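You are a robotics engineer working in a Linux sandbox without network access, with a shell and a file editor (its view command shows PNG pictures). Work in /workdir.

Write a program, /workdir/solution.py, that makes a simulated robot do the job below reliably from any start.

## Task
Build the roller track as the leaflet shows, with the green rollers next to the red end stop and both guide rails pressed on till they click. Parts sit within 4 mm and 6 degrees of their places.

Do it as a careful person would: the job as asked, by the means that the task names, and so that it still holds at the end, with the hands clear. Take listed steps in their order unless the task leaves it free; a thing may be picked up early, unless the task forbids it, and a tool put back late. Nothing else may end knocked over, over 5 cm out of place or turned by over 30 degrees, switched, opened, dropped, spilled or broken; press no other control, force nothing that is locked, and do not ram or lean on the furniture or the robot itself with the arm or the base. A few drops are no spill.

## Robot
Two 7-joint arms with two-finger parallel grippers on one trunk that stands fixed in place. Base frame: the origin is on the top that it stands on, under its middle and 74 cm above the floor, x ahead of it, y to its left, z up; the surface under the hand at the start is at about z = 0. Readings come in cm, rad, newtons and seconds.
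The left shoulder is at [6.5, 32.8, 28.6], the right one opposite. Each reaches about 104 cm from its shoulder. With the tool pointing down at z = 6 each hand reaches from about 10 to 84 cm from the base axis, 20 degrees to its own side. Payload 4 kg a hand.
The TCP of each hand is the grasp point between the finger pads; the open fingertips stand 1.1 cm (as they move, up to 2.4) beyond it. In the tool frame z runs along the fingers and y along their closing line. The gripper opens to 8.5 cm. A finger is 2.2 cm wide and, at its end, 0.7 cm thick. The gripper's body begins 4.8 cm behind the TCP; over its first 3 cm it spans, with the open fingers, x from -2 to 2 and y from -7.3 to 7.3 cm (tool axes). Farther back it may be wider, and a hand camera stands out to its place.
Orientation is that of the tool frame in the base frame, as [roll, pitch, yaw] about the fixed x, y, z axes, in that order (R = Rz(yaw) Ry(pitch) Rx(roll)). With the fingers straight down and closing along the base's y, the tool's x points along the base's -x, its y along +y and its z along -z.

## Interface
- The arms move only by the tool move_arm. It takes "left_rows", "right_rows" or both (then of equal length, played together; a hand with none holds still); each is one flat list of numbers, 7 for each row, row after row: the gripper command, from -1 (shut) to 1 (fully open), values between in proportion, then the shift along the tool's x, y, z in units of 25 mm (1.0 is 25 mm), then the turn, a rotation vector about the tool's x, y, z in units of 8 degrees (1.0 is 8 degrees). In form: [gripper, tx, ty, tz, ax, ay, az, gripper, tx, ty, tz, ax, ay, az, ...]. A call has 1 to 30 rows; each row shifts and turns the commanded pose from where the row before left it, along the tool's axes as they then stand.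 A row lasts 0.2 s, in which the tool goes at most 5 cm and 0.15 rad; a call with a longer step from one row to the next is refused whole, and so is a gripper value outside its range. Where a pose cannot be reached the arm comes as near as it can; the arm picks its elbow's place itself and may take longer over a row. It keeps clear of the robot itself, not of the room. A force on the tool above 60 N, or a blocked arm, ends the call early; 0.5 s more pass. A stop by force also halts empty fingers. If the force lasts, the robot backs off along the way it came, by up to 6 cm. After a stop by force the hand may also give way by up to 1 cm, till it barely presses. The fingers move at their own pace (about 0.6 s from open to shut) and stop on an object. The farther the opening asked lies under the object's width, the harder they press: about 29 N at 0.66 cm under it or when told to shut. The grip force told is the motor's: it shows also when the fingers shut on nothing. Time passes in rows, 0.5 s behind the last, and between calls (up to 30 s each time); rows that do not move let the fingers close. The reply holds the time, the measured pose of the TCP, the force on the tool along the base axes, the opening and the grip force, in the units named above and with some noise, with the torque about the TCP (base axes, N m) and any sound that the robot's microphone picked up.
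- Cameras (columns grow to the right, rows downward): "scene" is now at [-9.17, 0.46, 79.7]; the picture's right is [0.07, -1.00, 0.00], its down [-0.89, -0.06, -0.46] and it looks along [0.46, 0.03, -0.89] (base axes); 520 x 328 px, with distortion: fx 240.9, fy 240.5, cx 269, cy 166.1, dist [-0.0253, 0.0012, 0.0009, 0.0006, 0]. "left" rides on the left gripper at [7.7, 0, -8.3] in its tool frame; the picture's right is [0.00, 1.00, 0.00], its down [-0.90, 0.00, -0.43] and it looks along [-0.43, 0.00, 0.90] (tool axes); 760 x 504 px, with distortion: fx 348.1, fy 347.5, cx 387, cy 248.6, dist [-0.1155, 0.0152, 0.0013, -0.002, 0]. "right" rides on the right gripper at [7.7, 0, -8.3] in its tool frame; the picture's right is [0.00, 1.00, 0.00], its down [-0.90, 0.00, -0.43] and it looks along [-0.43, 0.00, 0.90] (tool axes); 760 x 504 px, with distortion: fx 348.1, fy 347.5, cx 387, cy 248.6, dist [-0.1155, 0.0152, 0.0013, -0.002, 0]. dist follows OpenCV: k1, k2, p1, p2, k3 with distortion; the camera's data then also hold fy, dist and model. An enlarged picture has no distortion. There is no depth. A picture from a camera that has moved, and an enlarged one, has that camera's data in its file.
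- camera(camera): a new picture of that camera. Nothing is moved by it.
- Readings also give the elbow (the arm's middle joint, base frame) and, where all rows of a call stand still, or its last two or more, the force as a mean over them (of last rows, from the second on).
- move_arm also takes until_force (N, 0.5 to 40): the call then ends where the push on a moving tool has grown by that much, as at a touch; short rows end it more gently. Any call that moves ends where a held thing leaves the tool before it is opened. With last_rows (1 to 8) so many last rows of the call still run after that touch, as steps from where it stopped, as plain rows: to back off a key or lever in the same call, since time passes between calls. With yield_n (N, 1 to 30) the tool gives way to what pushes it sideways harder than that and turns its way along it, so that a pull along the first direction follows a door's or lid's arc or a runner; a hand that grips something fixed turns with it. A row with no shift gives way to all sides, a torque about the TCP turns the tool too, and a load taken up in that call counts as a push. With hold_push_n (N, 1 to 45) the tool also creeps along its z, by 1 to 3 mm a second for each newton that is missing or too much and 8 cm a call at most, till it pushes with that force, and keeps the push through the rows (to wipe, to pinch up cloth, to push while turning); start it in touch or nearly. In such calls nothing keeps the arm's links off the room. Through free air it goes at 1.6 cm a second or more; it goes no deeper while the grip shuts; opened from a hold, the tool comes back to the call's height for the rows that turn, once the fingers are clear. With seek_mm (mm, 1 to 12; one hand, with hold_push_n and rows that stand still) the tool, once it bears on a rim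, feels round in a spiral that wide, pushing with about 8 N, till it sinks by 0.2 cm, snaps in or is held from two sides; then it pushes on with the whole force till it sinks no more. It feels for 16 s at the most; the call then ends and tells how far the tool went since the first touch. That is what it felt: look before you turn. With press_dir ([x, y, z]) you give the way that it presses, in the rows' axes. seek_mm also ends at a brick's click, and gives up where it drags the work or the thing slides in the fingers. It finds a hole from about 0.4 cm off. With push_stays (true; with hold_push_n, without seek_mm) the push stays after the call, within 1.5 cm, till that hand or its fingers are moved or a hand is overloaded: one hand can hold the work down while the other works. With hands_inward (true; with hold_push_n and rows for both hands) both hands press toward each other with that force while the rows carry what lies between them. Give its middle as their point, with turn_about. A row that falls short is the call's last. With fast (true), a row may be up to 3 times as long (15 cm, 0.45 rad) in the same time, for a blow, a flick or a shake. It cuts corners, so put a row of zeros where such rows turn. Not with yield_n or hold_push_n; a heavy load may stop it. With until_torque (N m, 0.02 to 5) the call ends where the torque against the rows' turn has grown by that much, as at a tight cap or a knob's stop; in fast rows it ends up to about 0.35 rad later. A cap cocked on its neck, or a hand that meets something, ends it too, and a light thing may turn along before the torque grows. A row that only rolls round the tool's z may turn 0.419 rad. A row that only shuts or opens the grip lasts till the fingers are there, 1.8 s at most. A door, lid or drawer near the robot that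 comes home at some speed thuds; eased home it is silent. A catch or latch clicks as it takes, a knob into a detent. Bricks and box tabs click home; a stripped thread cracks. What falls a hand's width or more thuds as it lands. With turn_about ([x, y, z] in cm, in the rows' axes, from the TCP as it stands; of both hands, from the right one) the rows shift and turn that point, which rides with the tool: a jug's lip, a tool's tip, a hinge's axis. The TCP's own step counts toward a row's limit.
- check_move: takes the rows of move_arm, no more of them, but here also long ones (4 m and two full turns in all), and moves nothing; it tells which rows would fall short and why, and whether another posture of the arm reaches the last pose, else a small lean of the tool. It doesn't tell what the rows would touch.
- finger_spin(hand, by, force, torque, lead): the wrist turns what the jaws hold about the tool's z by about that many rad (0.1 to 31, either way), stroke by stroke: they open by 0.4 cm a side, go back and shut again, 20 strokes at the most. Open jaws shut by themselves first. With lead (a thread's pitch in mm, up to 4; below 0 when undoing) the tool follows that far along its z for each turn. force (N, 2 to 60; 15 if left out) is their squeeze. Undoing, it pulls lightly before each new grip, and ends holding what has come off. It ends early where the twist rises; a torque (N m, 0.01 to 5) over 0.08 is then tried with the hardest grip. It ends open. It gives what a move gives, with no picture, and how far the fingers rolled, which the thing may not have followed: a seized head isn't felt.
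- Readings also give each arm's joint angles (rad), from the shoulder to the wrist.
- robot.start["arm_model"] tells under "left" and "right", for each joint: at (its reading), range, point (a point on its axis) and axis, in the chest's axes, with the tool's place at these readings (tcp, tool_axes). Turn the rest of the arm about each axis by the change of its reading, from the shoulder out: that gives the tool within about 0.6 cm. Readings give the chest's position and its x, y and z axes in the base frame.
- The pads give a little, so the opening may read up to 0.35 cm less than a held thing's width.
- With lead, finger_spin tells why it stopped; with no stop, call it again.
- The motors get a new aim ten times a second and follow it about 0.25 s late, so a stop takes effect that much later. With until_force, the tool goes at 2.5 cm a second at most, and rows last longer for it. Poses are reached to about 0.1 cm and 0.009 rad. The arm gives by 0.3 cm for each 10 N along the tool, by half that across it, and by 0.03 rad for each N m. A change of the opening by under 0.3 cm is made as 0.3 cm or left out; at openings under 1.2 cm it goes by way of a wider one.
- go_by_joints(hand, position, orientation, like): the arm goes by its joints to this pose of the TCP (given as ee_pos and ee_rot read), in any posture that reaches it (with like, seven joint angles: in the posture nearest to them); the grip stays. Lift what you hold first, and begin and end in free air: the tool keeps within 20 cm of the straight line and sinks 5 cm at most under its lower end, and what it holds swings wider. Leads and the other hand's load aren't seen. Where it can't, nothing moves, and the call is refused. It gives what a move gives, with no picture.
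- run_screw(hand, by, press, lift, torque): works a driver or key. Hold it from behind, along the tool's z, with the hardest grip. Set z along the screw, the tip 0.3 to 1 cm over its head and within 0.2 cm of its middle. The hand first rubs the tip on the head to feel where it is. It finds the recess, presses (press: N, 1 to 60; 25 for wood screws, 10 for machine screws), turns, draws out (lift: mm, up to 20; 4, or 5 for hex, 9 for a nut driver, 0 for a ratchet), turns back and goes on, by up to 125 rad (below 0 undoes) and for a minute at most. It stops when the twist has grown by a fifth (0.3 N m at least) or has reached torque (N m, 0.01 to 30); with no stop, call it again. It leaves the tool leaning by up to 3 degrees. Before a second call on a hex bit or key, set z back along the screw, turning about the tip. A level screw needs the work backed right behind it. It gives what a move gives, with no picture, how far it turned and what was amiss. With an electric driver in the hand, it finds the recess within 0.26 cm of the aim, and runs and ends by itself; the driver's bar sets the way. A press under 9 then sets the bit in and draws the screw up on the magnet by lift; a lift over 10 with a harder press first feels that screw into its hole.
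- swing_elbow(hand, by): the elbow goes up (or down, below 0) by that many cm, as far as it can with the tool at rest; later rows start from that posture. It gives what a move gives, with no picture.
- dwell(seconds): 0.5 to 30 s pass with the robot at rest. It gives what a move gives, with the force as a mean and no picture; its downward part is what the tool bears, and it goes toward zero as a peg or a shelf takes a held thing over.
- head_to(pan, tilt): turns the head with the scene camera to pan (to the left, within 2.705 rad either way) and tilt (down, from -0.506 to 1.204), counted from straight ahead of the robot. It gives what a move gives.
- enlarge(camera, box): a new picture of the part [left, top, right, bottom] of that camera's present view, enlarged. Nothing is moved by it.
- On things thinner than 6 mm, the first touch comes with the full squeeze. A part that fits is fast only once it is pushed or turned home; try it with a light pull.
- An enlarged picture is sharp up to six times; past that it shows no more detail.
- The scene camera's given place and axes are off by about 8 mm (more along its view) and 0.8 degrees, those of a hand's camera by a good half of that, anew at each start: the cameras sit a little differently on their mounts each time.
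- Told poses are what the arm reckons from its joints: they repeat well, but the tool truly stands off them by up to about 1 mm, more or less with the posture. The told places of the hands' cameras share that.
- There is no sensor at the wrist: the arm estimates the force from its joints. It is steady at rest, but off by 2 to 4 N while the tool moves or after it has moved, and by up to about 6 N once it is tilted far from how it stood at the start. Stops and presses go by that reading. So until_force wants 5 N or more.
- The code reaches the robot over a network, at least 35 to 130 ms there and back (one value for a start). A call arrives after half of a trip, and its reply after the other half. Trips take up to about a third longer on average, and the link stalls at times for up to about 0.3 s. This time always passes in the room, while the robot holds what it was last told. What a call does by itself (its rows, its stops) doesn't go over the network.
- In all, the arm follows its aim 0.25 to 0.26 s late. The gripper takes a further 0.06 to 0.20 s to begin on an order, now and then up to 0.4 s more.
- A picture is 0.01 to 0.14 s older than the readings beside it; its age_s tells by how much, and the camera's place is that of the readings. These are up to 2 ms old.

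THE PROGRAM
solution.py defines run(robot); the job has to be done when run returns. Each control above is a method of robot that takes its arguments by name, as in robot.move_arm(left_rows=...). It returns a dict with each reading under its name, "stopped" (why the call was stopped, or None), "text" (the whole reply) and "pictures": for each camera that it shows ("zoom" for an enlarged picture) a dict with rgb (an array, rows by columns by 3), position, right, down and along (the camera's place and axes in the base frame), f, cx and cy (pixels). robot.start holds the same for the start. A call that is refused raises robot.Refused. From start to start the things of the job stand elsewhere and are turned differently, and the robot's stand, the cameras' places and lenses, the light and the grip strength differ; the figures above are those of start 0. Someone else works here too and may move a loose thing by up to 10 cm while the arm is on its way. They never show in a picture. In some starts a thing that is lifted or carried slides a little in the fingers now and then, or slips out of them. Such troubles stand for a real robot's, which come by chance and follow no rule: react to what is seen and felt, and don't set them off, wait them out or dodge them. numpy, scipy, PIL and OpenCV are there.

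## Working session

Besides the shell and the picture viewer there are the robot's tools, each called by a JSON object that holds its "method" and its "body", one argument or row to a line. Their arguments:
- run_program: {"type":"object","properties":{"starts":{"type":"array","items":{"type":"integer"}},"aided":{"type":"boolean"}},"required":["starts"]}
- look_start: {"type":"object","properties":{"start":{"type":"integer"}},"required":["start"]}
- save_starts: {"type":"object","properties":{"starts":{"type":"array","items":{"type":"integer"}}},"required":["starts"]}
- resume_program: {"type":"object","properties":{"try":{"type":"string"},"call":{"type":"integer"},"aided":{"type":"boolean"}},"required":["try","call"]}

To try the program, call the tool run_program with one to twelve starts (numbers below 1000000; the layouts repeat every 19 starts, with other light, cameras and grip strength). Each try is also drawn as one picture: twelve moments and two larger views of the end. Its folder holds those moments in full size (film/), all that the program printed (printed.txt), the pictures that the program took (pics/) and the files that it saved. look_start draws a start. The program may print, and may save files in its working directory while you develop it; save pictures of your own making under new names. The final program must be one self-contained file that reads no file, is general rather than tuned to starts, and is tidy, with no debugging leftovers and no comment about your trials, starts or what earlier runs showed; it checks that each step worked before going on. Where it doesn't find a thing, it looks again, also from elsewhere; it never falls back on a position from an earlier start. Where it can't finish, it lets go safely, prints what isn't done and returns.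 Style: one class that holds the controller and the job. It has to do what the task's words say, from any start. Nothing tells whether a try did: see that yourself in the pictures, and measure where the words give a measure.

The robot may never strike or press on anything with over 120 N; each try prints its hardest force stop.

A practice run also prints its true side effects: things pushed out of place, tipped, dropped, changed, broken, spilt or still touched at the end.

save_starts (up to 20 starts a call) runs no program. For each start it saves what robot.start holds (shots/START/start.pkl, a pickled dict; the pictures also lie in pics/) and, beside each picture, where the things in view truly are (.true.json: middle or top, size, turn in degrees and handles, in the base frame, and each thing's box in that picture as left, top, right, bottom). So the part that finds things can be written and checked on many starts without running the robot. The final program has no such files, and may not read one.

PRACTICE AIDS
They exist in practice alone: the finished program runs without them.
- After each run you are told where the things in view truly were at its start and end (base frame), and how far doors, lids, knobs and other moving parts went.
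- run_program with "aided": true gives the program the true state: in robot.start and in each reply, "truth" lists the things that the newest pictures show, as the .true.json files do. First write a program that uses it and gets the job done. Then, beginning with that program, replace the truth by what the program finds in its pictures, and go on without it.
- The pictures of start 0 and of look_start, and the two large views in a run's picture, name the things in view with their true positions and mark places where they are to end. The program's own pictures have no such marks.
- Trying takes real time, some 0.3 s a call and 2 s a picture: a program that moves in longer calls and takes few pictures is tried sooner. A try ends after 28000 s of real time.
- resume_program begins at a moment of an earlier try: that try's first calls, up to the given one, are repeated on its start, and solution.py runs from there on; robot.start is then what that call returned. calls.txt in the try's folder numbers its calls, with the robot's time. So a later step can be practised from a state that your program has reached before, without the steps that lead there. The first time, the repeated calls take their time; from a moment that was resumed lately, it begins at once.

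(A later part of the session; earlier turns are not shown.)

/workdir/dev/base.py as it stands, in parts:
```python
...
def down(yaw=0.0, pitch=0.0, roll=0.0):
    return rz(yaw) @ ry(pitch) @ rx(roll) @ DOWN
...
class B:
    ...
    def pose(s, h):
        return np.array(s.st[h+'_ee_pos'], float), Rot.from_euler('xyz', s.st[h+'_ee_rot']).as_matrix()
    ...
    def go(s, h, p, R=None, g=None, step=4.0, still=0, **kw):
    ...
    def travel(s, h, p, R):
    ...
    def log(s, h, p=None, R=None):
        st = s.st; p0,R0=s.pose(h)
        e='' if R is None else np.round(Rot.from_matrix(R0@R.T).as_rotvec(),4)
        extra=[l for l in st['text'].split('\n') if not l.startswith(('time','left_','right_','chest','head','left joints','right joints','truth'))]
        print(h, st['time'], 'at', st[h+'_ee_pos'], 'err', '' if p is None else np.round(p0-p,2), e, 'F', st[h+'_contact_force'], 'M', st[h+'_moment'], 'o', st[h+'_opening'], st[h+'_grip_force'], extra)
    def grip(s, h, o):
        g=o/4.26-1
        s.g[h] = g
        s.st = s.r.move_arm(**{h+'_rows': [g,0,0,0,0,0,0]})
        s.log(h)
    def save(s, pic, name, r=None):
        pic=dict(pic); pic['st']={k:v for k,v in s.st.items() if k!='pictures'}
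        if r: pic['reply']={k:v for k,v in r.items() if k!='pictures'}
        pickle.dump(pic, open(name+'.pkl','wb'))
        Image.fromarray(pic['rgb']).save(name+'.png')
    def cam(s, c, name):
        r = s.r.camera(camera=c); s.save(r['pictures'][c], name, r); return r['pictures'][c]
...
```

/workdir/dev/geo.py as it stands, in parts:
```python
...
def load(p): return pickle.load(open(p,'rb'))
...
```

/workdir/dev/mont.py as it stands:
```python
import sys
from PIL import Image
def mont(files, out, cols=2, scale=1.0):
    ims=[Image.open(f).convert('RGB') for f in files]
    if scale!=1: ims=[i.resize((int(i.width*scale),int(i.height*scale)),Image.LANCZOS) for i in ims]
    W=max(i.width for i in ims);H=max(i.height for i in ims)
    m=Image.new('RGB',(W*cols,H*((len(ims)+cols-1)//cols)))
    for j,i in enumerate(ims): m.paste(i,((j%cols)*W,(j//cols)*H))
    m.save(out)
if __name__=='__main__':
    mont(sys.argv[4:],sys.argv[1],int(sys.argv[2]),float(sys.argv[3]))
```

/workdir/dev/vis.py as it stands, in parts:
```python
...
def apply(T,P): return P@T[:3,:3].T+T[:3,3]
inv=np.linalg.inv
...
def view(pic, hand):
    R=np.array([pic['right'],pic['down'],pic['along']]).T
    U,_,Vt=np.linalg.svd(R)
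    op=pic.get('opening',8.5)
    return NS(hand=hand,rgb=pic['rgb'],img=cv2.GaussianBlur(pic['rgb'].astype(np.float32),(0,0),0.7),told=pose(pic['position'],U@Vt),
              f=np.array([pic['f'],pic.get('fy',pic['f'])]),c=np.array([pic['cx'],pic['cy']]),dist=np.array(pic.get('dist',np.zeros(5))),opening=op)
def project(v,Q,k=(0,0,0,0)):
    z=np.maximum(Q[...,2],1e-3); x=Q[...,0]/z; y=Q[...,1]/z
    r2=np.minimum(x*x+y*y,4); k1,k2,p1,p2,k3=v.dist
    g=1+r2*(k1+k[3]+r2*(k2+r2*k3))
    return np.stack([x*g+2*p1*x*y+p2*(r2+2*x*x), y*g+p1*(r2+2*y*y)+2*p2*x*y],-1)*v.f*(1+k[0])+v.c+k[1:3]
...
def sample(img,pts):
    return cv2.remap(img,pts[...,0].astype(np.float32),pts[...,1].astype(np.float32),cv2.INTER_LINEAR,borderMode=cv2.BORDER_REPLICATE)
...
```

```bash
cd /workdir; grep -v "^      dy" runs/007_start0/printed.txt | sed 's/ M \[[^]]*\]//; s/the force on the tool changed by as much as was asked; the commanded pose now lies on the row.s line, as far along as the tool got/TOUCH/' | cut -c1-200 | awk '/ROLLER 1/{p=0} /ROLLER 0/{p=1} /ROLLER 5/{p=1} /RAIL 1/{p=0} p'
```

```text
ROLLER 0
left 11.9 at [32.51, 35.07, 15.61] err [0.01 0.07 0.06] [0.003  0.0036 0.0018] F [0.0, -0.4, 0.6] o 8.52 0.0 []
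left 13.5 at [32.5, 35.05, 15.63] err   F [0.1, -0.7, 0.6] o 4.63 0.0 []
left 14.5 at [32.45, 35.03, 8.52] err [-0.05  0.03 -0.03] [0.003  0.0056 0.0018] F [0.6, 0.6, -0.8] o 4.63 0.0 []
left 17.4 at [32.51, 34.99, 4.07] err [ 0.01 -0.01  0.02] [0.003  0.0036 0.0018] F [0.7, 0.6, 0.2] o 4.63 0.0 []
left 18.4 at [32.53, 35.01, 4.06] err   F [1.0, 0.4, 0.2] o 2.71 29.4 []
left 20.1 at [32.48, 35.0, 12.61] err [-0.02  0.    0.06] [-0.      0.0004  0.0018] F [0.0, 0.1, -2.7] o 2.71 28.6 []
left 23.1 at [21.62, 14.86, 12.47] err [ 0.   -0.04  0.  ] [0.002  0.0006 0.0018] F [1.5, 0.0, -0.9] o 2.71 28.9 []
left 24.6 at [21.64, 14.9, 8.32] err [0.02 0.   0.05] [-0.      0.0006  0.0018] F [-0.2, 0.3, -0.8] o 2.71 29.4 []
left 27.2 at [21.55, 14.91, 6.08] err [-0.07  0.01  0.41] [-0.      0.0006  0.0018] F [0.2, 0.6, -1.4] o 2.71 28.9 ["stopped in row 7 (left hand): TOUCH"]
left 28.1 at [21.73, 14.89, 6.02] err   F [1.7, -0.1, -4.0] o 3.43 0.0 []
left 29.8 at [21.67, 14.9, 14.5] err [0.05 0.   0.03] [-0.002  -0.0006 -0.0002] F [-0.9, -0.3, -1.5] o 3.43 0.0 []
ROLLER 5
left 137.8 at [38.55, 34.92, 15.51] err [ 0.05 -0.08 -0.04] [-0.003   0.0016 -0.0022] F [0.6, -0.8, 0.1] o 3.43 0.0 []
left 139.2 at [38.55, 34.93, 15.55] err   F [0.5, -0.5, 0.3] o 4.56 0.1 []
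left 140.3 at [38.53, 34.89, 8.57] err [ 0.03 -0.11  0.02] [-0.002   0.0004 -0.0022] F [1.0, 0.8, -0.1] o 4.56 0.1 []
left 143.2 at [38.56, 34.89, 4.06] err [ 0.06 -0.11  0.01] [-0.003   0.0004 -0.0022] F [-0.1, 0.3, 0.1] o 4.56 0.1 []
left 144.3 at [38.55, 34.88, 4.04] err   F [0.1, -0.4, 0.3] o 2.71 29.6 []
left 146.1 at [38.51, 34.91, 12.55] err [ 0.01 -0.09  0.  ] [-0.002  -0.0016 -0.0012] F [0.1, -0.5, -4.0] o 2.71 28.9 []
left 149.8 at [43.4, 14.87, 12.41] err [-0.02 -0.03 -0.06] [-0.     -0.0006 -0.0012] F [-0.2, 0.0, -1.8] o 2.71 29.2 []
left 151.5 at [43.45, 14.92, 8.33] err [0.03 0.02 0.06] [-0.002  -0.0016  0.0008] F [-0.1, 1.2, -1.1] o 2.71 28.7 []
left 154.0 at [43.44, 14.96, 6.37] err [0.02 0.06 0.7 ] [-0.002  -0.0056 -0.0022] F [0.0, -0.9, -2.3] o 2.71 28.6 ["stopped in row 7 (left hand): TOUCH"]
left 155.0 at [43.47, 14.95, 6.51] err   F [-0.5, 0.6, 0.8] o 3.43 0.0 []
left 156.6 at [43.45, 14.87, 14.52] err [ 0.03 -0.03  0.05] [-0.003   0.0006 -0.0002] F [1.3, -0.1, -0.8] o 3.43 0.0 []
STOP
left 163.2 at [26.6, 34.86, 17.29] err [ 0.1  -0.14  0.09] [-0.002   0.0033  0.0024] F [1.5, 1.5, 0.9] o 3.43 0.0 []
left 164.7 at [26.6, 34.84, 17.37] err   F [1.4, 0.6, -0.2] o 3.96 0.0 []
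left 166.4 at [26.61, 34.96, 10.29] err [ 0.11 -0.04  0.09] [-0.      0.0033  0.0045] F [-0.2, 1.6, 1.8] o 3.96 0.0 []
left 168.9 at [26.54, 34.88, 6.54] err [ 0.04 -0.12  0.14] [-0.002   0.0033  0.0034] F [-0.2, 1.1, -0.6] o 3.96 0.0 []
left 170.1 at [26.55, 34.88, 6.54] err   F [0.2, 0.9, -0.7] o 1.8 29.0 []
left 171.9 at [26.62, 34.89, 15.32] err [ 0.12 -0.11  0.12] [-0.002   0.0033  0.0034] F [0.6, 0.1, -0.8] o 1.8 28.5 []
left 175.4 at [46.9, 14.87, 15.09] err [ 0.08 -0.03 -0.03] [-0.      0.0052  0.0027] F [0.5, 2.2, -0.1] o 1.8 29.0 []
left 176.8 at [46.9, 14.9, 12.49] err [ 0.08  0.   -0.03] [-0.002   0.0033  0.0034] F [1.6, 0.7, 0.2] o 1.8 29.0 []
left 180.6 at [46.86, 14.86, 9.55] err [ 0.04 -0.04  0.73] [-0.002   0.0033  0.0034] F [-0.3, 0.3, 1.5] o 1.8 28.8 ["stopped in row 13 (left hand): TOUCH"]
left 181.6 at [46.85, 14.96, 9.54] err   F [0.1, -0.1, 0.4] o 3.0 0.1 []
left 183.1 at [46.85, 14.99, 17.13] err [0.03 0.09 0.01] [-0.      0.0005 -0.0024] F [1.0, 1.4, -0.5] o 3.0 0.0 []
left 187.9 at [36.11, 36.09, 25.99] err [ 0.11  0.09 -0.01] [-0.004   0.0016 -0.0032] F [-0.1, -0.1, -0.2] o 3.0 0.1 []
RAIL 0
right 191.1 at [28.31, -14.37, 15.18] err [ 0.01  0.13 -0.22] [-0.0016 -0.001   0.0016] F [0.6, -1.8, 1.3] o 3.43 0.1 []
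right 192.3 at [28.32, -14.37, 15.18] err   F [0.4, -2.0, 0.8] o 3.43 0.0 []
right 193.3 at [28.36, -14.38, 7.2] err [ 0.06  0.12 -0.2 ] [-0.0036  0.     -0.0016] F [1.7, -2.5, 0.6] o 3.43 0.0 []
right 196.2 at [28.32, -14.45, 4.17] err [ 0.02  0.05 -0.23] [-0.0006  0.     -0.0016] F [0.0, -1.7, 1.1] o 3.43 0.0 []
right 197.3 at [28.32, -14.45, 4.17] err   F [0.1, -1.8, 1.3] o 0.0 23.4 []
right 199.1 at [28.27, -14.47, 14.22] err [-0.03  0.03 -0.18] [ 0.0016 -0.002  -0.0016] F [1.1, 0.2, -1.9] o 0.0 23.0 []
right 202.4 at [27.15, 21.95, 14.18] err [-0.09  0.07 -0.2 ] [-0.0056  0.     -0.0016] F [0.7, -0.4, 0.1] o 0.0 23.0 []
right 203.7 at [27.25, 21.9, 10.49] err [ 0.01  0.02 -0.19] [-0.0016  0.     -0.0016] F [2.7, -1.1, 0.7] o 0.0 23.1 []
right 206.3 at [27.26, 21.87, 8.15] err [ 0.02 -0.01 -0.23] [-0.0016  0.     -0.0016] F [0.9, -0.5, 0.8] o 0.0 23.4 []
right 207.9 at [27.26, 21.96, 8.32] err   F [1.4, -0.4, 2.7] o 2.57 0.0 []
right 209.3 at [27.26, 21.93, 15.56] err [ 0.02  0.05 -0.22] [ 0.0006 -0.     -0.0036] F [0.5, -1.6, -1.9] o 2.59 0.1 []
```

```bash
cd /workdir/runs/007_start0; python3 ../../dev/mont.py /tmp/a.png 3 0.66 ro1a.png ro1c.png ro5d.png ro5f.png sa.png sc.png sd.png se.png sf.png ra0a.png ra0b.png ra0c.png
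```

```text
(no output)
```

View /tmp/a.png

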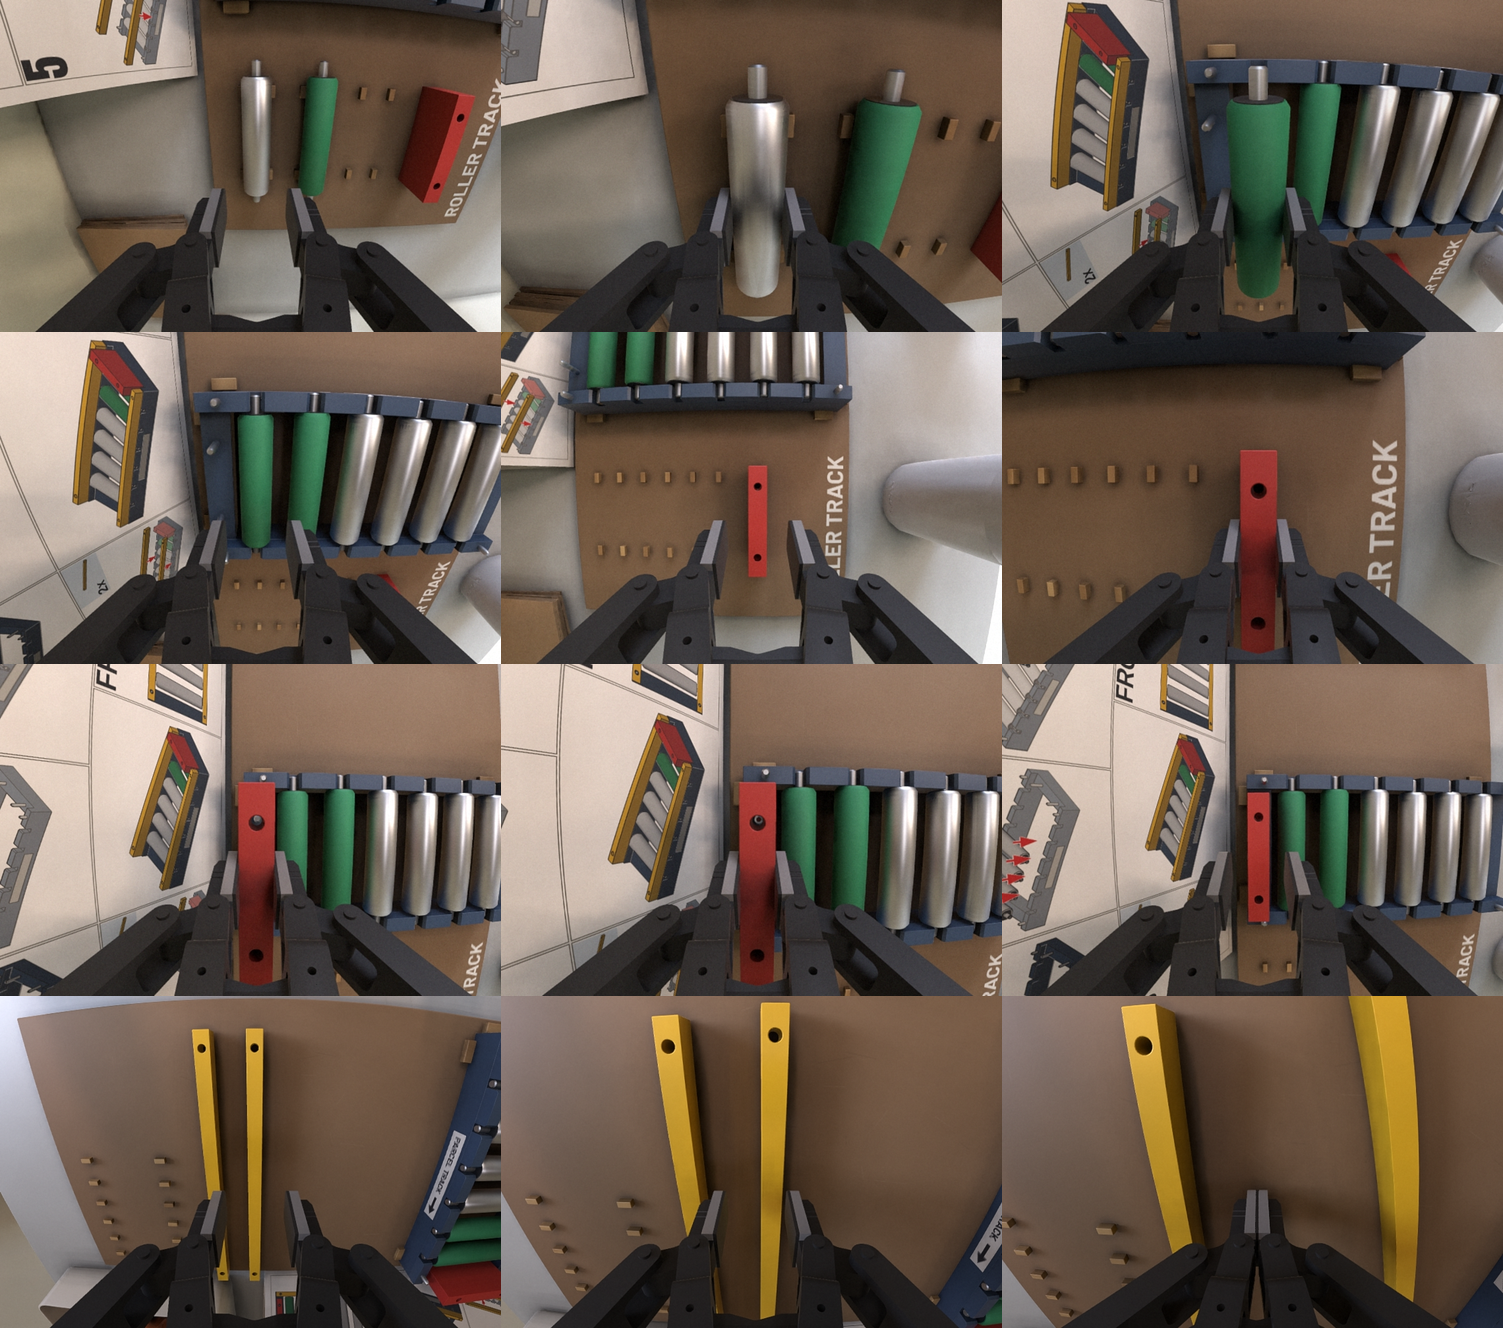

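```bash
cd /workdir/runs/007_start0; python3 ../../dev/mont.py /tmp/a.png 2 1 ra1c.png ra1d.png ra1e.png ra1g.png; grep -n "" calls.txt | tail -22 | cut -d: -f2 | tr '\n' ';'
```

```text
172 209.3 s move_arm;173 209.4 s camera;174 211.4 s move_arm;175 213.4 s move_arm;176 213.5 s camera;177 214.8 s move_arm;178 215.8 s move_arm;179 215.9 s camera;180 218.0 s move_arm;181 219.2 s move_arm;182 219.3 s camera;183 221.0 s move_arm;184 222.5 s move_arm;185 224.1 s move_arm;186 224.2 s camera;187 225.4 s move_arm;188 225.5 s camera;189 228.1 s move_arm;190 228.2 s camera;191 229.5 s move_arm;192 230.8 s move_arm;193 230.9 s camera;
```

View /tmp/a.png

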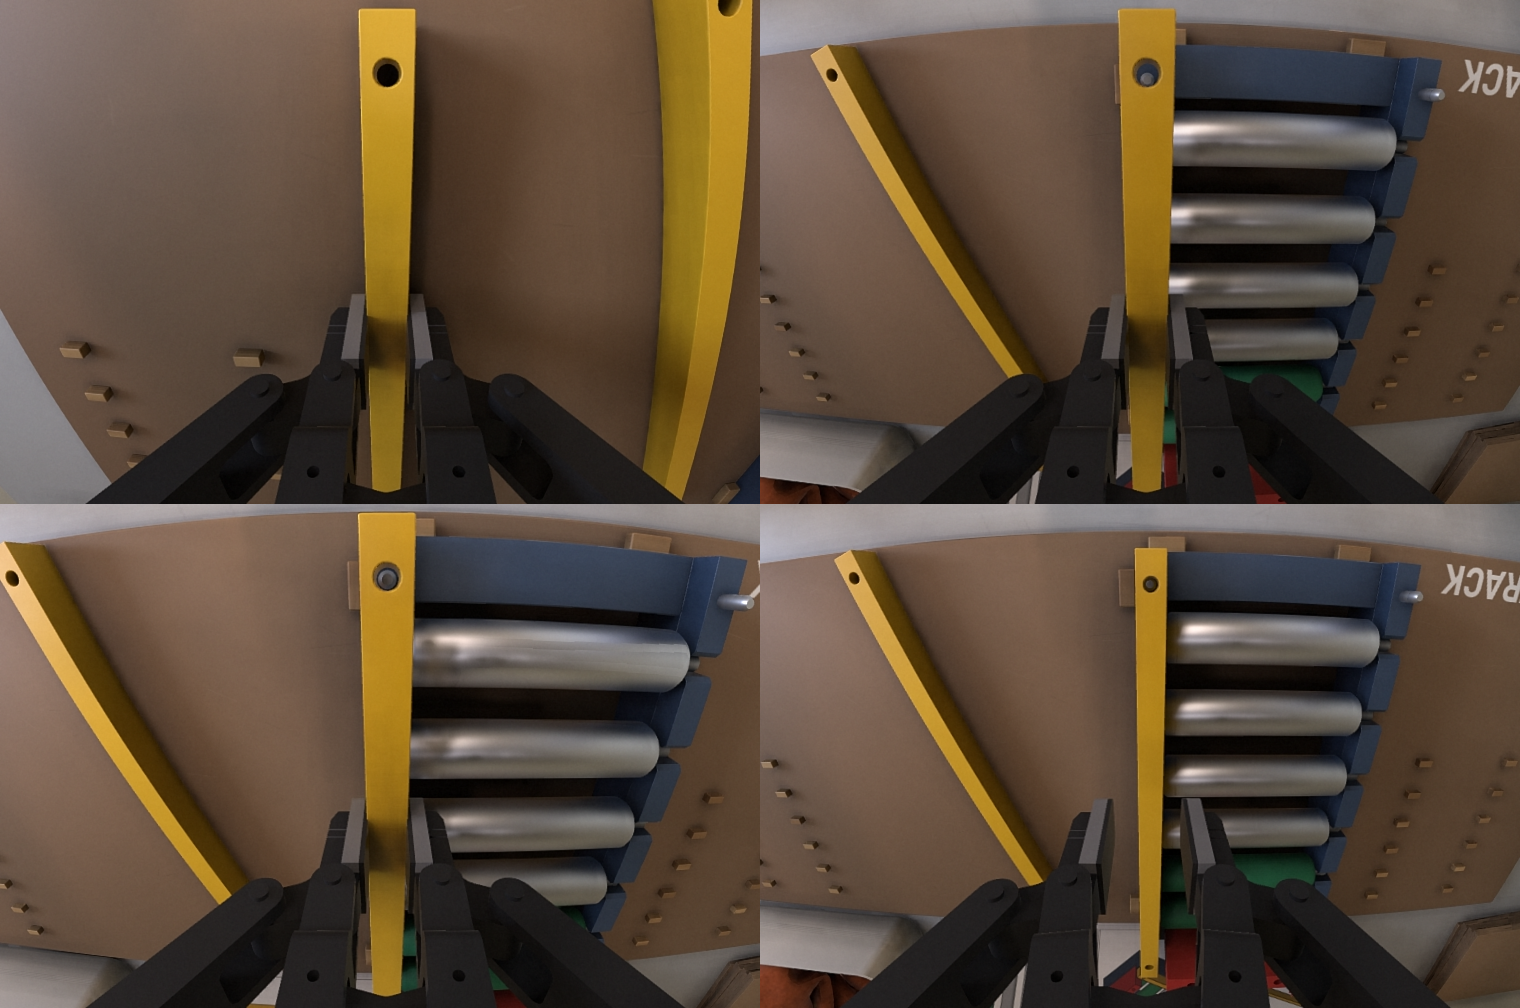

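```bash
cd /workdir; cat dev/base.py > solution.py; cat >> solution.py <<'EOF'

def run(robot):
    robot.start.update(robot.dwell(seconds=0.5))
    b = B(robot); h='right'; R=down(0)
    b.grip(h,0)
    for u in (-12,11.5,0):
        Q=np.array([32.45+u,8.08,10.2])
        b.travel(h,Q+[0,0,3],R)
        b.go(h,Q+[0,0,-0.6],R,step=0.3,until_force=6); b.cam(h,f'p{u}')
        z=b.pose(h)[0][2]
        for d in (0.2,0.4,0.6,0.8,1.0,1.2):
            b.go(h,[Q[0],Q[1],z-d],R,step=0.1,still=2)
        b.go(h,Q+[0,0,1],R)
        b.go(h,Q+[0,0,-0.6],R,step=0.3,until_force=6)
        b.go(h,Q+[0,0,4],R)
EOF
```

```text
(no output)
```

{"method": "resume_program", "body": {
  "try": "runs/007_start0",
  "call": 192,
  "aided": true
}}

```text
start 0: the program ran to its end; ended at 284 s after 38 calls; force stops 0; side effects: none; picture: runs/008_start0/film.png
truly, at the start (base frame, cm): steel roller middle [32.5, 35.0, 2.6], turned 0.0 degrees; steel roller middle [44.5, 35.0, 2.6], turned 0.0 degrees; steel roller middle [32.5, -29.5, 2.6], turned 0.0 degrees; steel roller middle [44.5, -29.5, 2.6], turned 0.0 degrees; green brake roller middle [38.5, 35.0, 2.6], turned 0.0 degrees; green brake roller middle [38.5, -29.5, 2.6], turned 0.0 degrees; end stop middle [26.5, 35.0, 3.7], turned 0.0 degrees; guide rail middle [33.5, -14.5, 2.3], turned 0.0 degrees; guide rail middle [33.5, -18.9, 2.3], turned 0.0 degrees; track frame middle [32.5, 15.0, 4.1], turned 0.0 degrees; leaflet middle [59.9, 8.0, 13.3], turned -90.0 degrees; brown work board middle [32.5, 5.0, 0.9], turned -90.0 degrees
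truly, at the end (base frame, cm): steel roller middle [21.5, 14.9, 4.6], turned 0.0 degrees; steel roller middle [25.9, 14.9, 4.6], turned 0.0 degrees; steel roller middle [30.3, 15.0, 4.6], turned 0.0 degrees; steel roller middle [34.7, 14.9, 4.6], turned 0.0 degrees; green brake roller middle [43.5, 15.1, 4.6], turned 0.0 degrees; green brake roller middle [39.1, 14.9, 4.6], turned 0.0 degrees; end stop middle [46.8, 15.0, 6.7], turned 0.0 degrees; guide rail middle [30.5, -5.3, 2.3], turned 18.0 degrees; guide rail middle [32.5, 8.1, 6.7], turned 0.0 degrees; track frame middle [32.5, 15.0, 4.1], turned 0.0 degrees; brown work board middle [32.5, 5.0, 0.9], turned -90.0 degrees; leaflet middle [59.9, 8.0, 13.3], turned -90.0 degrees; bundle of card pads middle [60.6, 57.0, 1.4], turned -87.0 degrees
.   -0.02] [ 0.0036  0.002  -0.0004] F [-0.1, -0.9, -1.2] M [-0.01, -0.2, 0.06] o 0.0 22.1 []
right 266.2 at [43.96, 8.05, 10.33] err [ 0.01 -0.03  0.73] [ 0.0036  0.002  -0.0004] F [1.4, -2.2, 3.1] M [0.34, 0.2, 0.0] o 0.0 21.9 ["stopped in row 5 (right hand): the force on the tool changed by as much as was asked; the commanded pose now lies on the row's line, as far along as the tool got"]
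right 267.0 at [43.96, 8.06, 14.26] err [ 0.01 -0.02  0.06] [-0.0036 -0.007  -0.0016] F [1.0, -1.3, 0.8] M [0.15, 0.01, 0.11] o 0.0 21.7 []
right 268.2 at [32.39, 8.09, 13.14] err [-0.06  0.01 -0.06] [-0.0036 -0.007   0.0006] F [1.7, -2.7, 1.3] M [0.42, 0.3, 0.15] o 0.0 21.8 []
      dy 0 maxout 0 [20.71, -13.99, 63.1] [0.934, 0.609, -0.106, 1.618, 0.086, 0.918, 2.068]
right 271.1 at [32.42, 8.12, 10.35] err [-0.03  0.04  0.75] [-0.0056 -0.002  -0.0004] F [1.3, -3.0, 4.0] M [0.2, 0.19, 0.12] o 0.0 21.5 ["stopped in row 11 (right hand): the force on the tool changed by as much as was asked; the commanded pose now lies on the row's line, as far along as the tool got"]
right 273.0 at [32.43, 8.12, 10.35] err [-0.02  0.04  0.2 ] [ 0.0056 -0.002   0.0016] F [1.5, -3.3, 7.5] M [0.16, 0.33, 0.04] o 0.0 19.3 []
right 274.6 at [32.44, 8.12, 10.34] err [-0.01  0.04  0.39] [ 0.0056 -0.002   0.0016] F [1.0, -4.3, 10.9] M [0.13, 0.35, 0.02] o 0.0 19.0 []
right 276.0 at [32.44, 8.13, 10.33] err [-0.01  0.05  0.58] [ 0.0056 -0.002  -0.0004] F [0.4, -5.4, 14.8] M [0.11, 0.38, 0.02] o 0.0 19.0 []
right 277.6 at [32.44, 8.13, 10.33] err [-0.01  0.05  0.78] [ 0.0056 -0.002  -0.0004] F [-0.4, -6.3, 18.8] M [0.07, 0.37, 0.01] o 0.0 19.1 []
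right 279.0 at [32.45, 8.13, 10.32] err [0.   0.05 0.97] [ 0.0086 -0.002   0.0004] F [-0.8, -5.9, 21.7] M [0.1, 0.41, -0.01] o 0.0 19.4 []
right 280.4 at [32.45, 8.13, 10.31] err [0.   0.05 1.16] [ 0.0086 -0.002   0.0004] F [-1.6, -6.6, 25.6] M [0.02, 0.4, 0.0] o 0.0 18.9 []
right 281.1 at [32.52, 8.07, 11.14] err [ 0.07 -0.01 -0.06] [ 0.0046 -0.002   0.0006] F [1.2, -1.6, -1.3] M [0.14, 0.21, -0.08] o 0.0 22.6 ['heard: snap']
right 282.9 at [32.45, 8.07, 10.22] err [ 0.   -0.01  0.62] [ 0.0036 -0.002   0.0006] F [1.9, -1.6, 1.1] M [-0.1, 0.28, 0.0] o 0.0 21.8 ["stopped in row 6 (right hand): the force on the tool changed by as much as was asked; the commanded pose now lies on the row's line, as far along as the tool got"]
right 283.9 at [32.49, 8.1, 14.22] err [0.04 0.02 0.02] [0.0036 0.     0.0006] F [3.3, -1.2, 1.3] M [0.06, 0.45, 0.04] o 0.0 22.2 []
```

```bash
cd /workdir; ls runs; cat > dev/pl.sh <<'EOF'
grep -v "^      dy" $1/printed.txt | sed 's/ M \[[^]]*\]//; s/the force on the tool changed by as much as was asked; the commanded pose now lies on the row.s line, as far along as the tool got/TOUCH/' | cut -c1-${2:-220}
EOF
sh dev/pl.sh runs/008* | head -24
```

```text
002_start0
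003_start0
004_start0
005_start0
005_start2
005_start5
006_start0
007_start0
008_start0
right 233.1 at [27.19, 8.02, 15.79] err   F [0.7, 0.5, 0.3] o 0.0 21.8 []
right 234.1 at [20.44, 8.06, 13.17] err [-0.01 -0.02 -0.03] [-0.0016 -0.002  -0.0036] F [1.0, -3.5, 0.0] o 0.0 21.9 []
right 237.1 at [20.43, 8.11, 10.34] err [-0.02  0.03  0.74] [-0.0016 -0.002   0.0056] F [0.1, -1.5, 2.9] o 0.0 19.2 ["stopped in row 12 (right hand): TOUCH"]
right 239.1 at [20.43, 8.12, 10.32] err [-0.02  0.04  0.18] [-0.0006 -0.002  -0.0016] F [0.0, -2.4, 6.2] o 0.0 19.0 []
right 240.7 at [20.4, 8.15, 10.21] err [-0.05  0.07  0.27] [-0.0006 -0.003  -0.0036] F [-0.7, -1.6, 8.4] o 0.0 19.3 []
right 242.1 at [20.4, 8.14, 10.21] err [-0.05  0.06  0.47] [ 0.0016 -0.005  -0.0036] F [-1.2, -1.0, 11.1] o 0.0 19.3 []
right 243.7 at [20.4, 8.14, 10.2] err [-0.05  0.06  0.66] [ 0.0016 -0.005  -0.0036] F [-1.4, -2.2, 15.3] o 0.0 18.9 []
right 245.0 at [20.4, 8.14, 10.2] err [-0.05  0.06  0.86] [ 0.0016 -0.005  -0.0036] F [-1.8, -3.4, 19.6] o 0.0 19.1 []
right 246.4 at [20.4, 8.15, 10.2] err [-0.05  0.07  1.06] [ 0.0036 -0.005  -0.0036] F [-2.2, -4.6, 23.6] o 0.0 19.2 []
right 247.2 at [20.42, 8.11, 11.16] err [-0.03  0.03 -0.04] [-0.0006 -0.002  -0.0016] F [-0.4, -2.1, 0.2] o 0.0 22.0 []
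right 249.0 at [20.4, 8.13, 10.33] err [-0.05  0.05  0.73] [-0.0016 -0.002  -0.0036] F [1.1, -1.9, 2.8] o 0.0 19.5 ["stopped in row 6 (right hand): TOUCH"]
right 249.8 at [20.57, 7.95, 14.19] err [ 0.12 -0.13 -0.01] [ 0.0076 -0.     -0.0036] F [1.1, -2.1, -0.2] o 0.0 21.7 []
right 251.6 at [44.08, 8.06, 13.03] err [ 0.13 -0.02 -0.17] [0.0036 0.007  0.0004] F [1.1, -0.7, -0.5] o 0.0 21.8 []
right 254.5 at [44.03, 8.06, 10.32] err [ 0.08 -0.02  0.72] [0.0036 0.003  0.0006] F [-0.2, -1.1, 3.2] o 0.0 22.0 ["stopped in row 12 (right hand): TOUCH"]
right 256.4 at [44.03, 8.09, 10.31] err [0.08 0.01 0.19] [0.0056 0.     0.0004] F [1.2, -1.1, 5.5] o 0.0 21.9 []
right 258.0 at [44.03, 8.09, 10.29] err [0.08 0.01 0.37] [0.0056 0.     0.0004] F [0.6, -2.0, 8.7] o 0.0 18.3 []
right 259.4 at [44.04, 8.09, 10.23] err [0.09 0.01 0.51] [0.0056 0.002  0.0004] F [0.5, -3.0, 11.2] o 0.0 19.4 []
right 261.0 at [44.04, 8.09, 10.22] err [0.09 0.01 0.7 ] [ 0.0056  0.004  -0.0004] F [-0.5, -3.7, 14.0] o 0.0 18.6 []
right 262.4 at [44.05, 8.09, 10.22] err [0.1  0.01 0.9 ] [ 0.0056  0.004  -0.0004] F [-1.2, -4.7, 17.3] o 0.0 19.6 []
right 263.8 at [44.05, 8.09, 10.22] err [0.1  0.01 1.1 ] [ 0.0056  0.004  -0.0004] F [-2.2, -5.7, 20.7] o 0.0 19.0 []
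right 264.6 at [43.96, 8.08, 11.18] err [ 0.01  0.   -0.02] [ 0.0036  0.002  -0.0004] F [-0.1, -0.9, -1.2] o 0.0 22.1 []
right 266.2 at [43.96, 8.05, 10.33] err [ 0.01 -0.03  0.73] [ 0.0036  0.002  -0.0004] F [1.4, -2.2, 3.1] o 0.0 21.9 ["stopped in row 5 (right hand): TOUCH"]
right 267.0 at [43.96, 8.06, 14.26] err [ 0.01 -0.02  0.06] [-0.0036 -0.007  -0.0016] F [1.0, -1.3, 0.8] o 0.0 21.7 []
right 268.2 at [32.39, 8.09, 13.14] err [-0.06  0.01 -0.06] [-0.0036 -0.007   0.0006] F [1.7, -2.7, 1.3] o 0.0 21.8 []
```

```bash
cd /workdir/dev; cat > col.py <<'EOF'
from vis import *
import json
np.set_printoptions(suppress=True,linewidth=200,precision=2)
out={}
for i in range(19):
    d=pickle.load(open(f'../shots/{i}/start.pkl','rb'))
    for c in ['scene','right']:
        v=view(d['pictures'][c],c); th=json.load(open(f'../shots/{i}/pics/000_{c}.true.json'))['things']
        L=np.log(v.img+8); ab=np.dstack([L[...,0]-L[...,1],L[...,2]-L[...,1],L[...,1]])
        F=[t for t in th if t['name']=='track frame'][0]['centre']
        def at(P):
            uv=project(v,apply(inv(v.told),np.array(P,float))); ok=(uv>0).all(1)&(uv<v.img.shape[1::-1]).all(1)
            return sample(ab,uv[ok][None])[0] if ok.any() else np.zeros((0,3))
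        bd=np.median(at([[x,F[1]+y,1.2] for x in range(26,46,2) for y in range(-22,-12,2)]),0)
        out.setdefault((c,'board'),[]).append(bd)
        out.setdefault((c,'table'),[]).append(np.median(at([[54,F[1]+22,0],[54,F[1]+24,0],[55,F[1]+26,0]]),0)-bd)
        for t in th:
            if t['name'] in ('steel roller','green brake roller','end stop','guide rail','track frame','orange t-shirt'):
                if c=='scene':
                    b=t['box']; pts=ab[b[1]:b[3],b[0]:b[2]].reshape(-1,3)-bd
                    dist=np.hypot(pts[:,0],pts[:,1]); s=pts[dist>np.percentile(dist,70)]
                else:
                    b=t['box']; pts=ab[b[1]:b[3],b[0]:b[2]].reshape(-1,3)-bd
                    dist=np.hypot(pts[:,0],pts[:,1]); s=pts[dist>np.percentile(dist,80)]
                if len(s): out.setdefault((c,t['name']),[]).append(np.median(s,0))
for k,a in sorted(out.items()):
    a=np.array(a); print(k,len(a),np.nanpercentile(a,3,axis=0),np.nanmedian(a,0),np.nanpercentile(a,97,axis=0))
EOF
python3 col.py; cd ../runs/007_start0; python3 - <<'EOF'
from PIL import Image
a=Image.open('ro1c.png').crop((280,60,500,480)).resize((440,840),Image.BICUBIC)
b=Image.open('ro3d.png').crop((280,60,500,480)).resize((440,840),Image.BICUBIC)
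c=Image.open('ro5e.png').crop((280,60,500,480)).resize((440,840),Image.BICUBIC)
m=Image.new('RGB',(1320,840)); m.paste(a,(0,0)); m.paste(b,(440,0)); m.paste(c,(880,0)); m.save('/tmp/a.png')
EOF
```

```text
Traceback (most recent call last):
  File "/workdir/dev/col.py", line 24, in <module>
    dist=np.hypot(pts[:,0],pts[:,1]); s=pts[dist>np.percentile(dist,80)]
                                                 ~~~~~~~~~~~~~^^^^^^^^^
IndexError: index -1 is out of bounds for axis 0 with size 0
```

View /tmp/a.png

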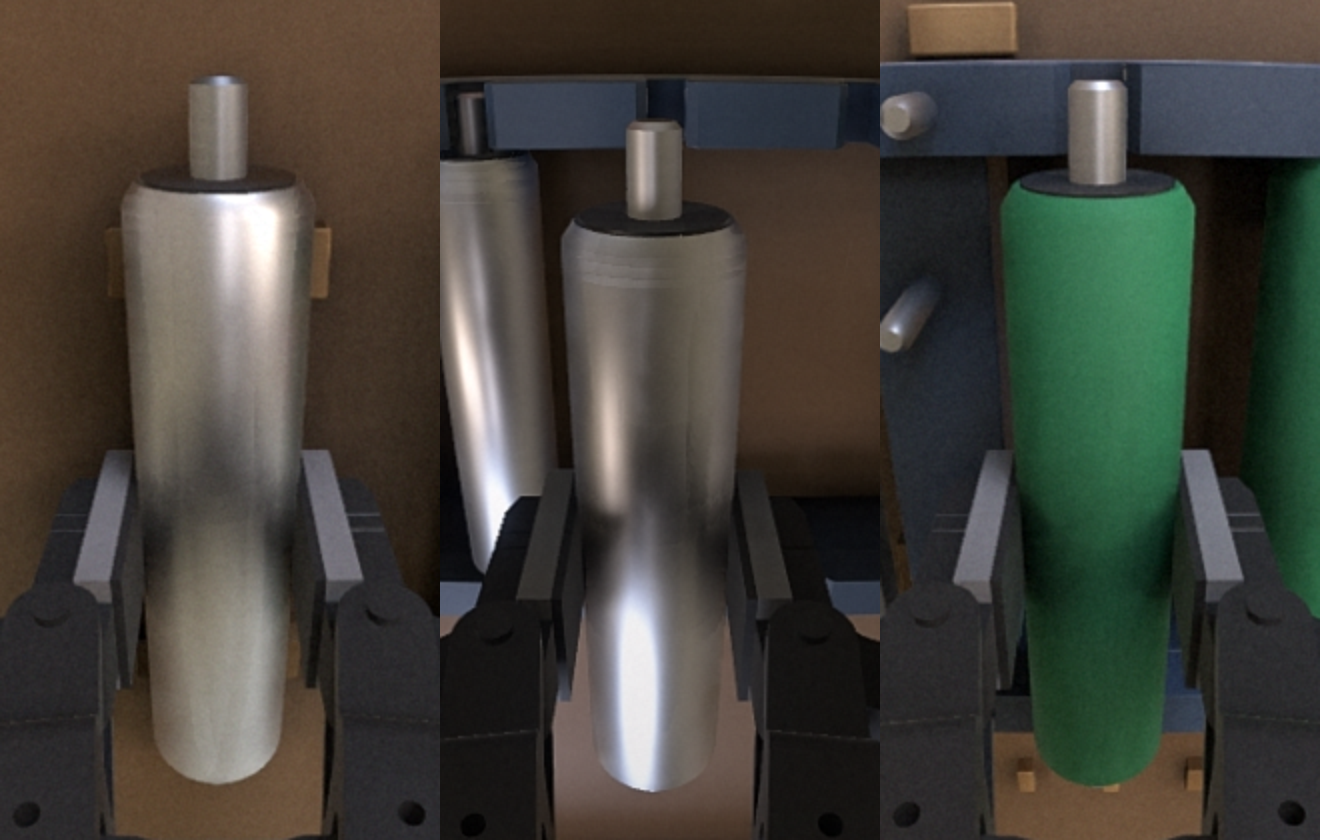

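```bash
cd /workdir/dev; sed -i "s/                if c=='scene':/                if min(t['box'])<0 or t['box'][3]-t['box'][1]<4 or t['box'][2]-t['box'][0]<4: continue\n                if c=='scene':/" col.py; python3 col.py 2>&1 | grep -v -i warn
```

```text
Traceback (most recent call last):
  File "/workdir/dev/col.py", line 19, in <module>
    if min(t['box'])<0 or t['box'][3]-t['box'][1]<4 or t['box'][2]-t['box'][0]<4: continue
           ~^^^^^^^
KeyError: 'box'
```

```bash
cd /workdir/dev; sed -i "s/if min(t\['box'\])<0/if 'box' not in t or min(t['box'])<0/" col.py; python3 col.py 2>&1 | grep -v -i warn
```

```text
('right', 'board') 19 [ 0.2  -0.4   4.42] [ 0.25 -0.29  4.68] [ 0.32 -0.21  5.04]
('right', 'end stop') 14 [ 0.84  0.11 -1.08] [ 0.87  0.13 -0.77] [ 0.94  0.19 -0.62]
('right', 'green brake roller') 38 [-0.99 -0.15 -0.16] [-0.93 -0.12  0.02] [-0.86 -0.09  0.18]
('right', 'orange t-shirt') 4 [ 0.41 -0.25 -0.99] [ 0.41 -0.23 -0.71] [ 0.43 -0.21 -0.59]
('right', 'steel roller') 76 [-0.28  0.19  0.04] [-0.23  0.26  0.45] [-0.21  0.37  0.81]
('right', 'table') 19 [-0.22  0.17  0.01] [-0.2   0.19  0.3 ] [-0.19  0.26  0.38]
('scene', 'board') 19 [ 0.2  -0.41  4.46] [ 0.26 -0.29  4.67] [ 0.3  -0.23  4.95]
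('scene', 'end stop') 19 [ 0.82  0.07 -1.1 ] [ 0.84  0.1  -0.85] [ 0.9   0.17 -0.73]
('scene', 'green brake roller') 38 [-0.9  -0.13 -0.16] [-0.86 -0.07  0.07] [-0.81 -0.03  0.19]
('scene', 'guide rail') 38 [-0.05 -0.83 -0.43] [ 0.02 -0.76  0.2 ] [ 0.06 -0.44  0.42]
('scene', 'orange t-shirt') 4 [ 0.37 -0.17 -0.46] [ 0.38 -0.16 -0.4 ] [ 0.39 -0.16 -0.39]
('scene', 'steel roller') 76 [-0.24  0.19 -0.05] [-0.21  0.24  0.38] [-0.19  0.32  0.62]
('scene', 'table') 19 [-0.22  0.17 -0.  ] [-0.2   0.19  0.27] [-0.18  0.25  0.34]
('scene', 'track frame') 19 [-0.34  0.38 -0.7 ] [-0.32  0.4  -0.41] [-0.29  0.47 -0.32]
```

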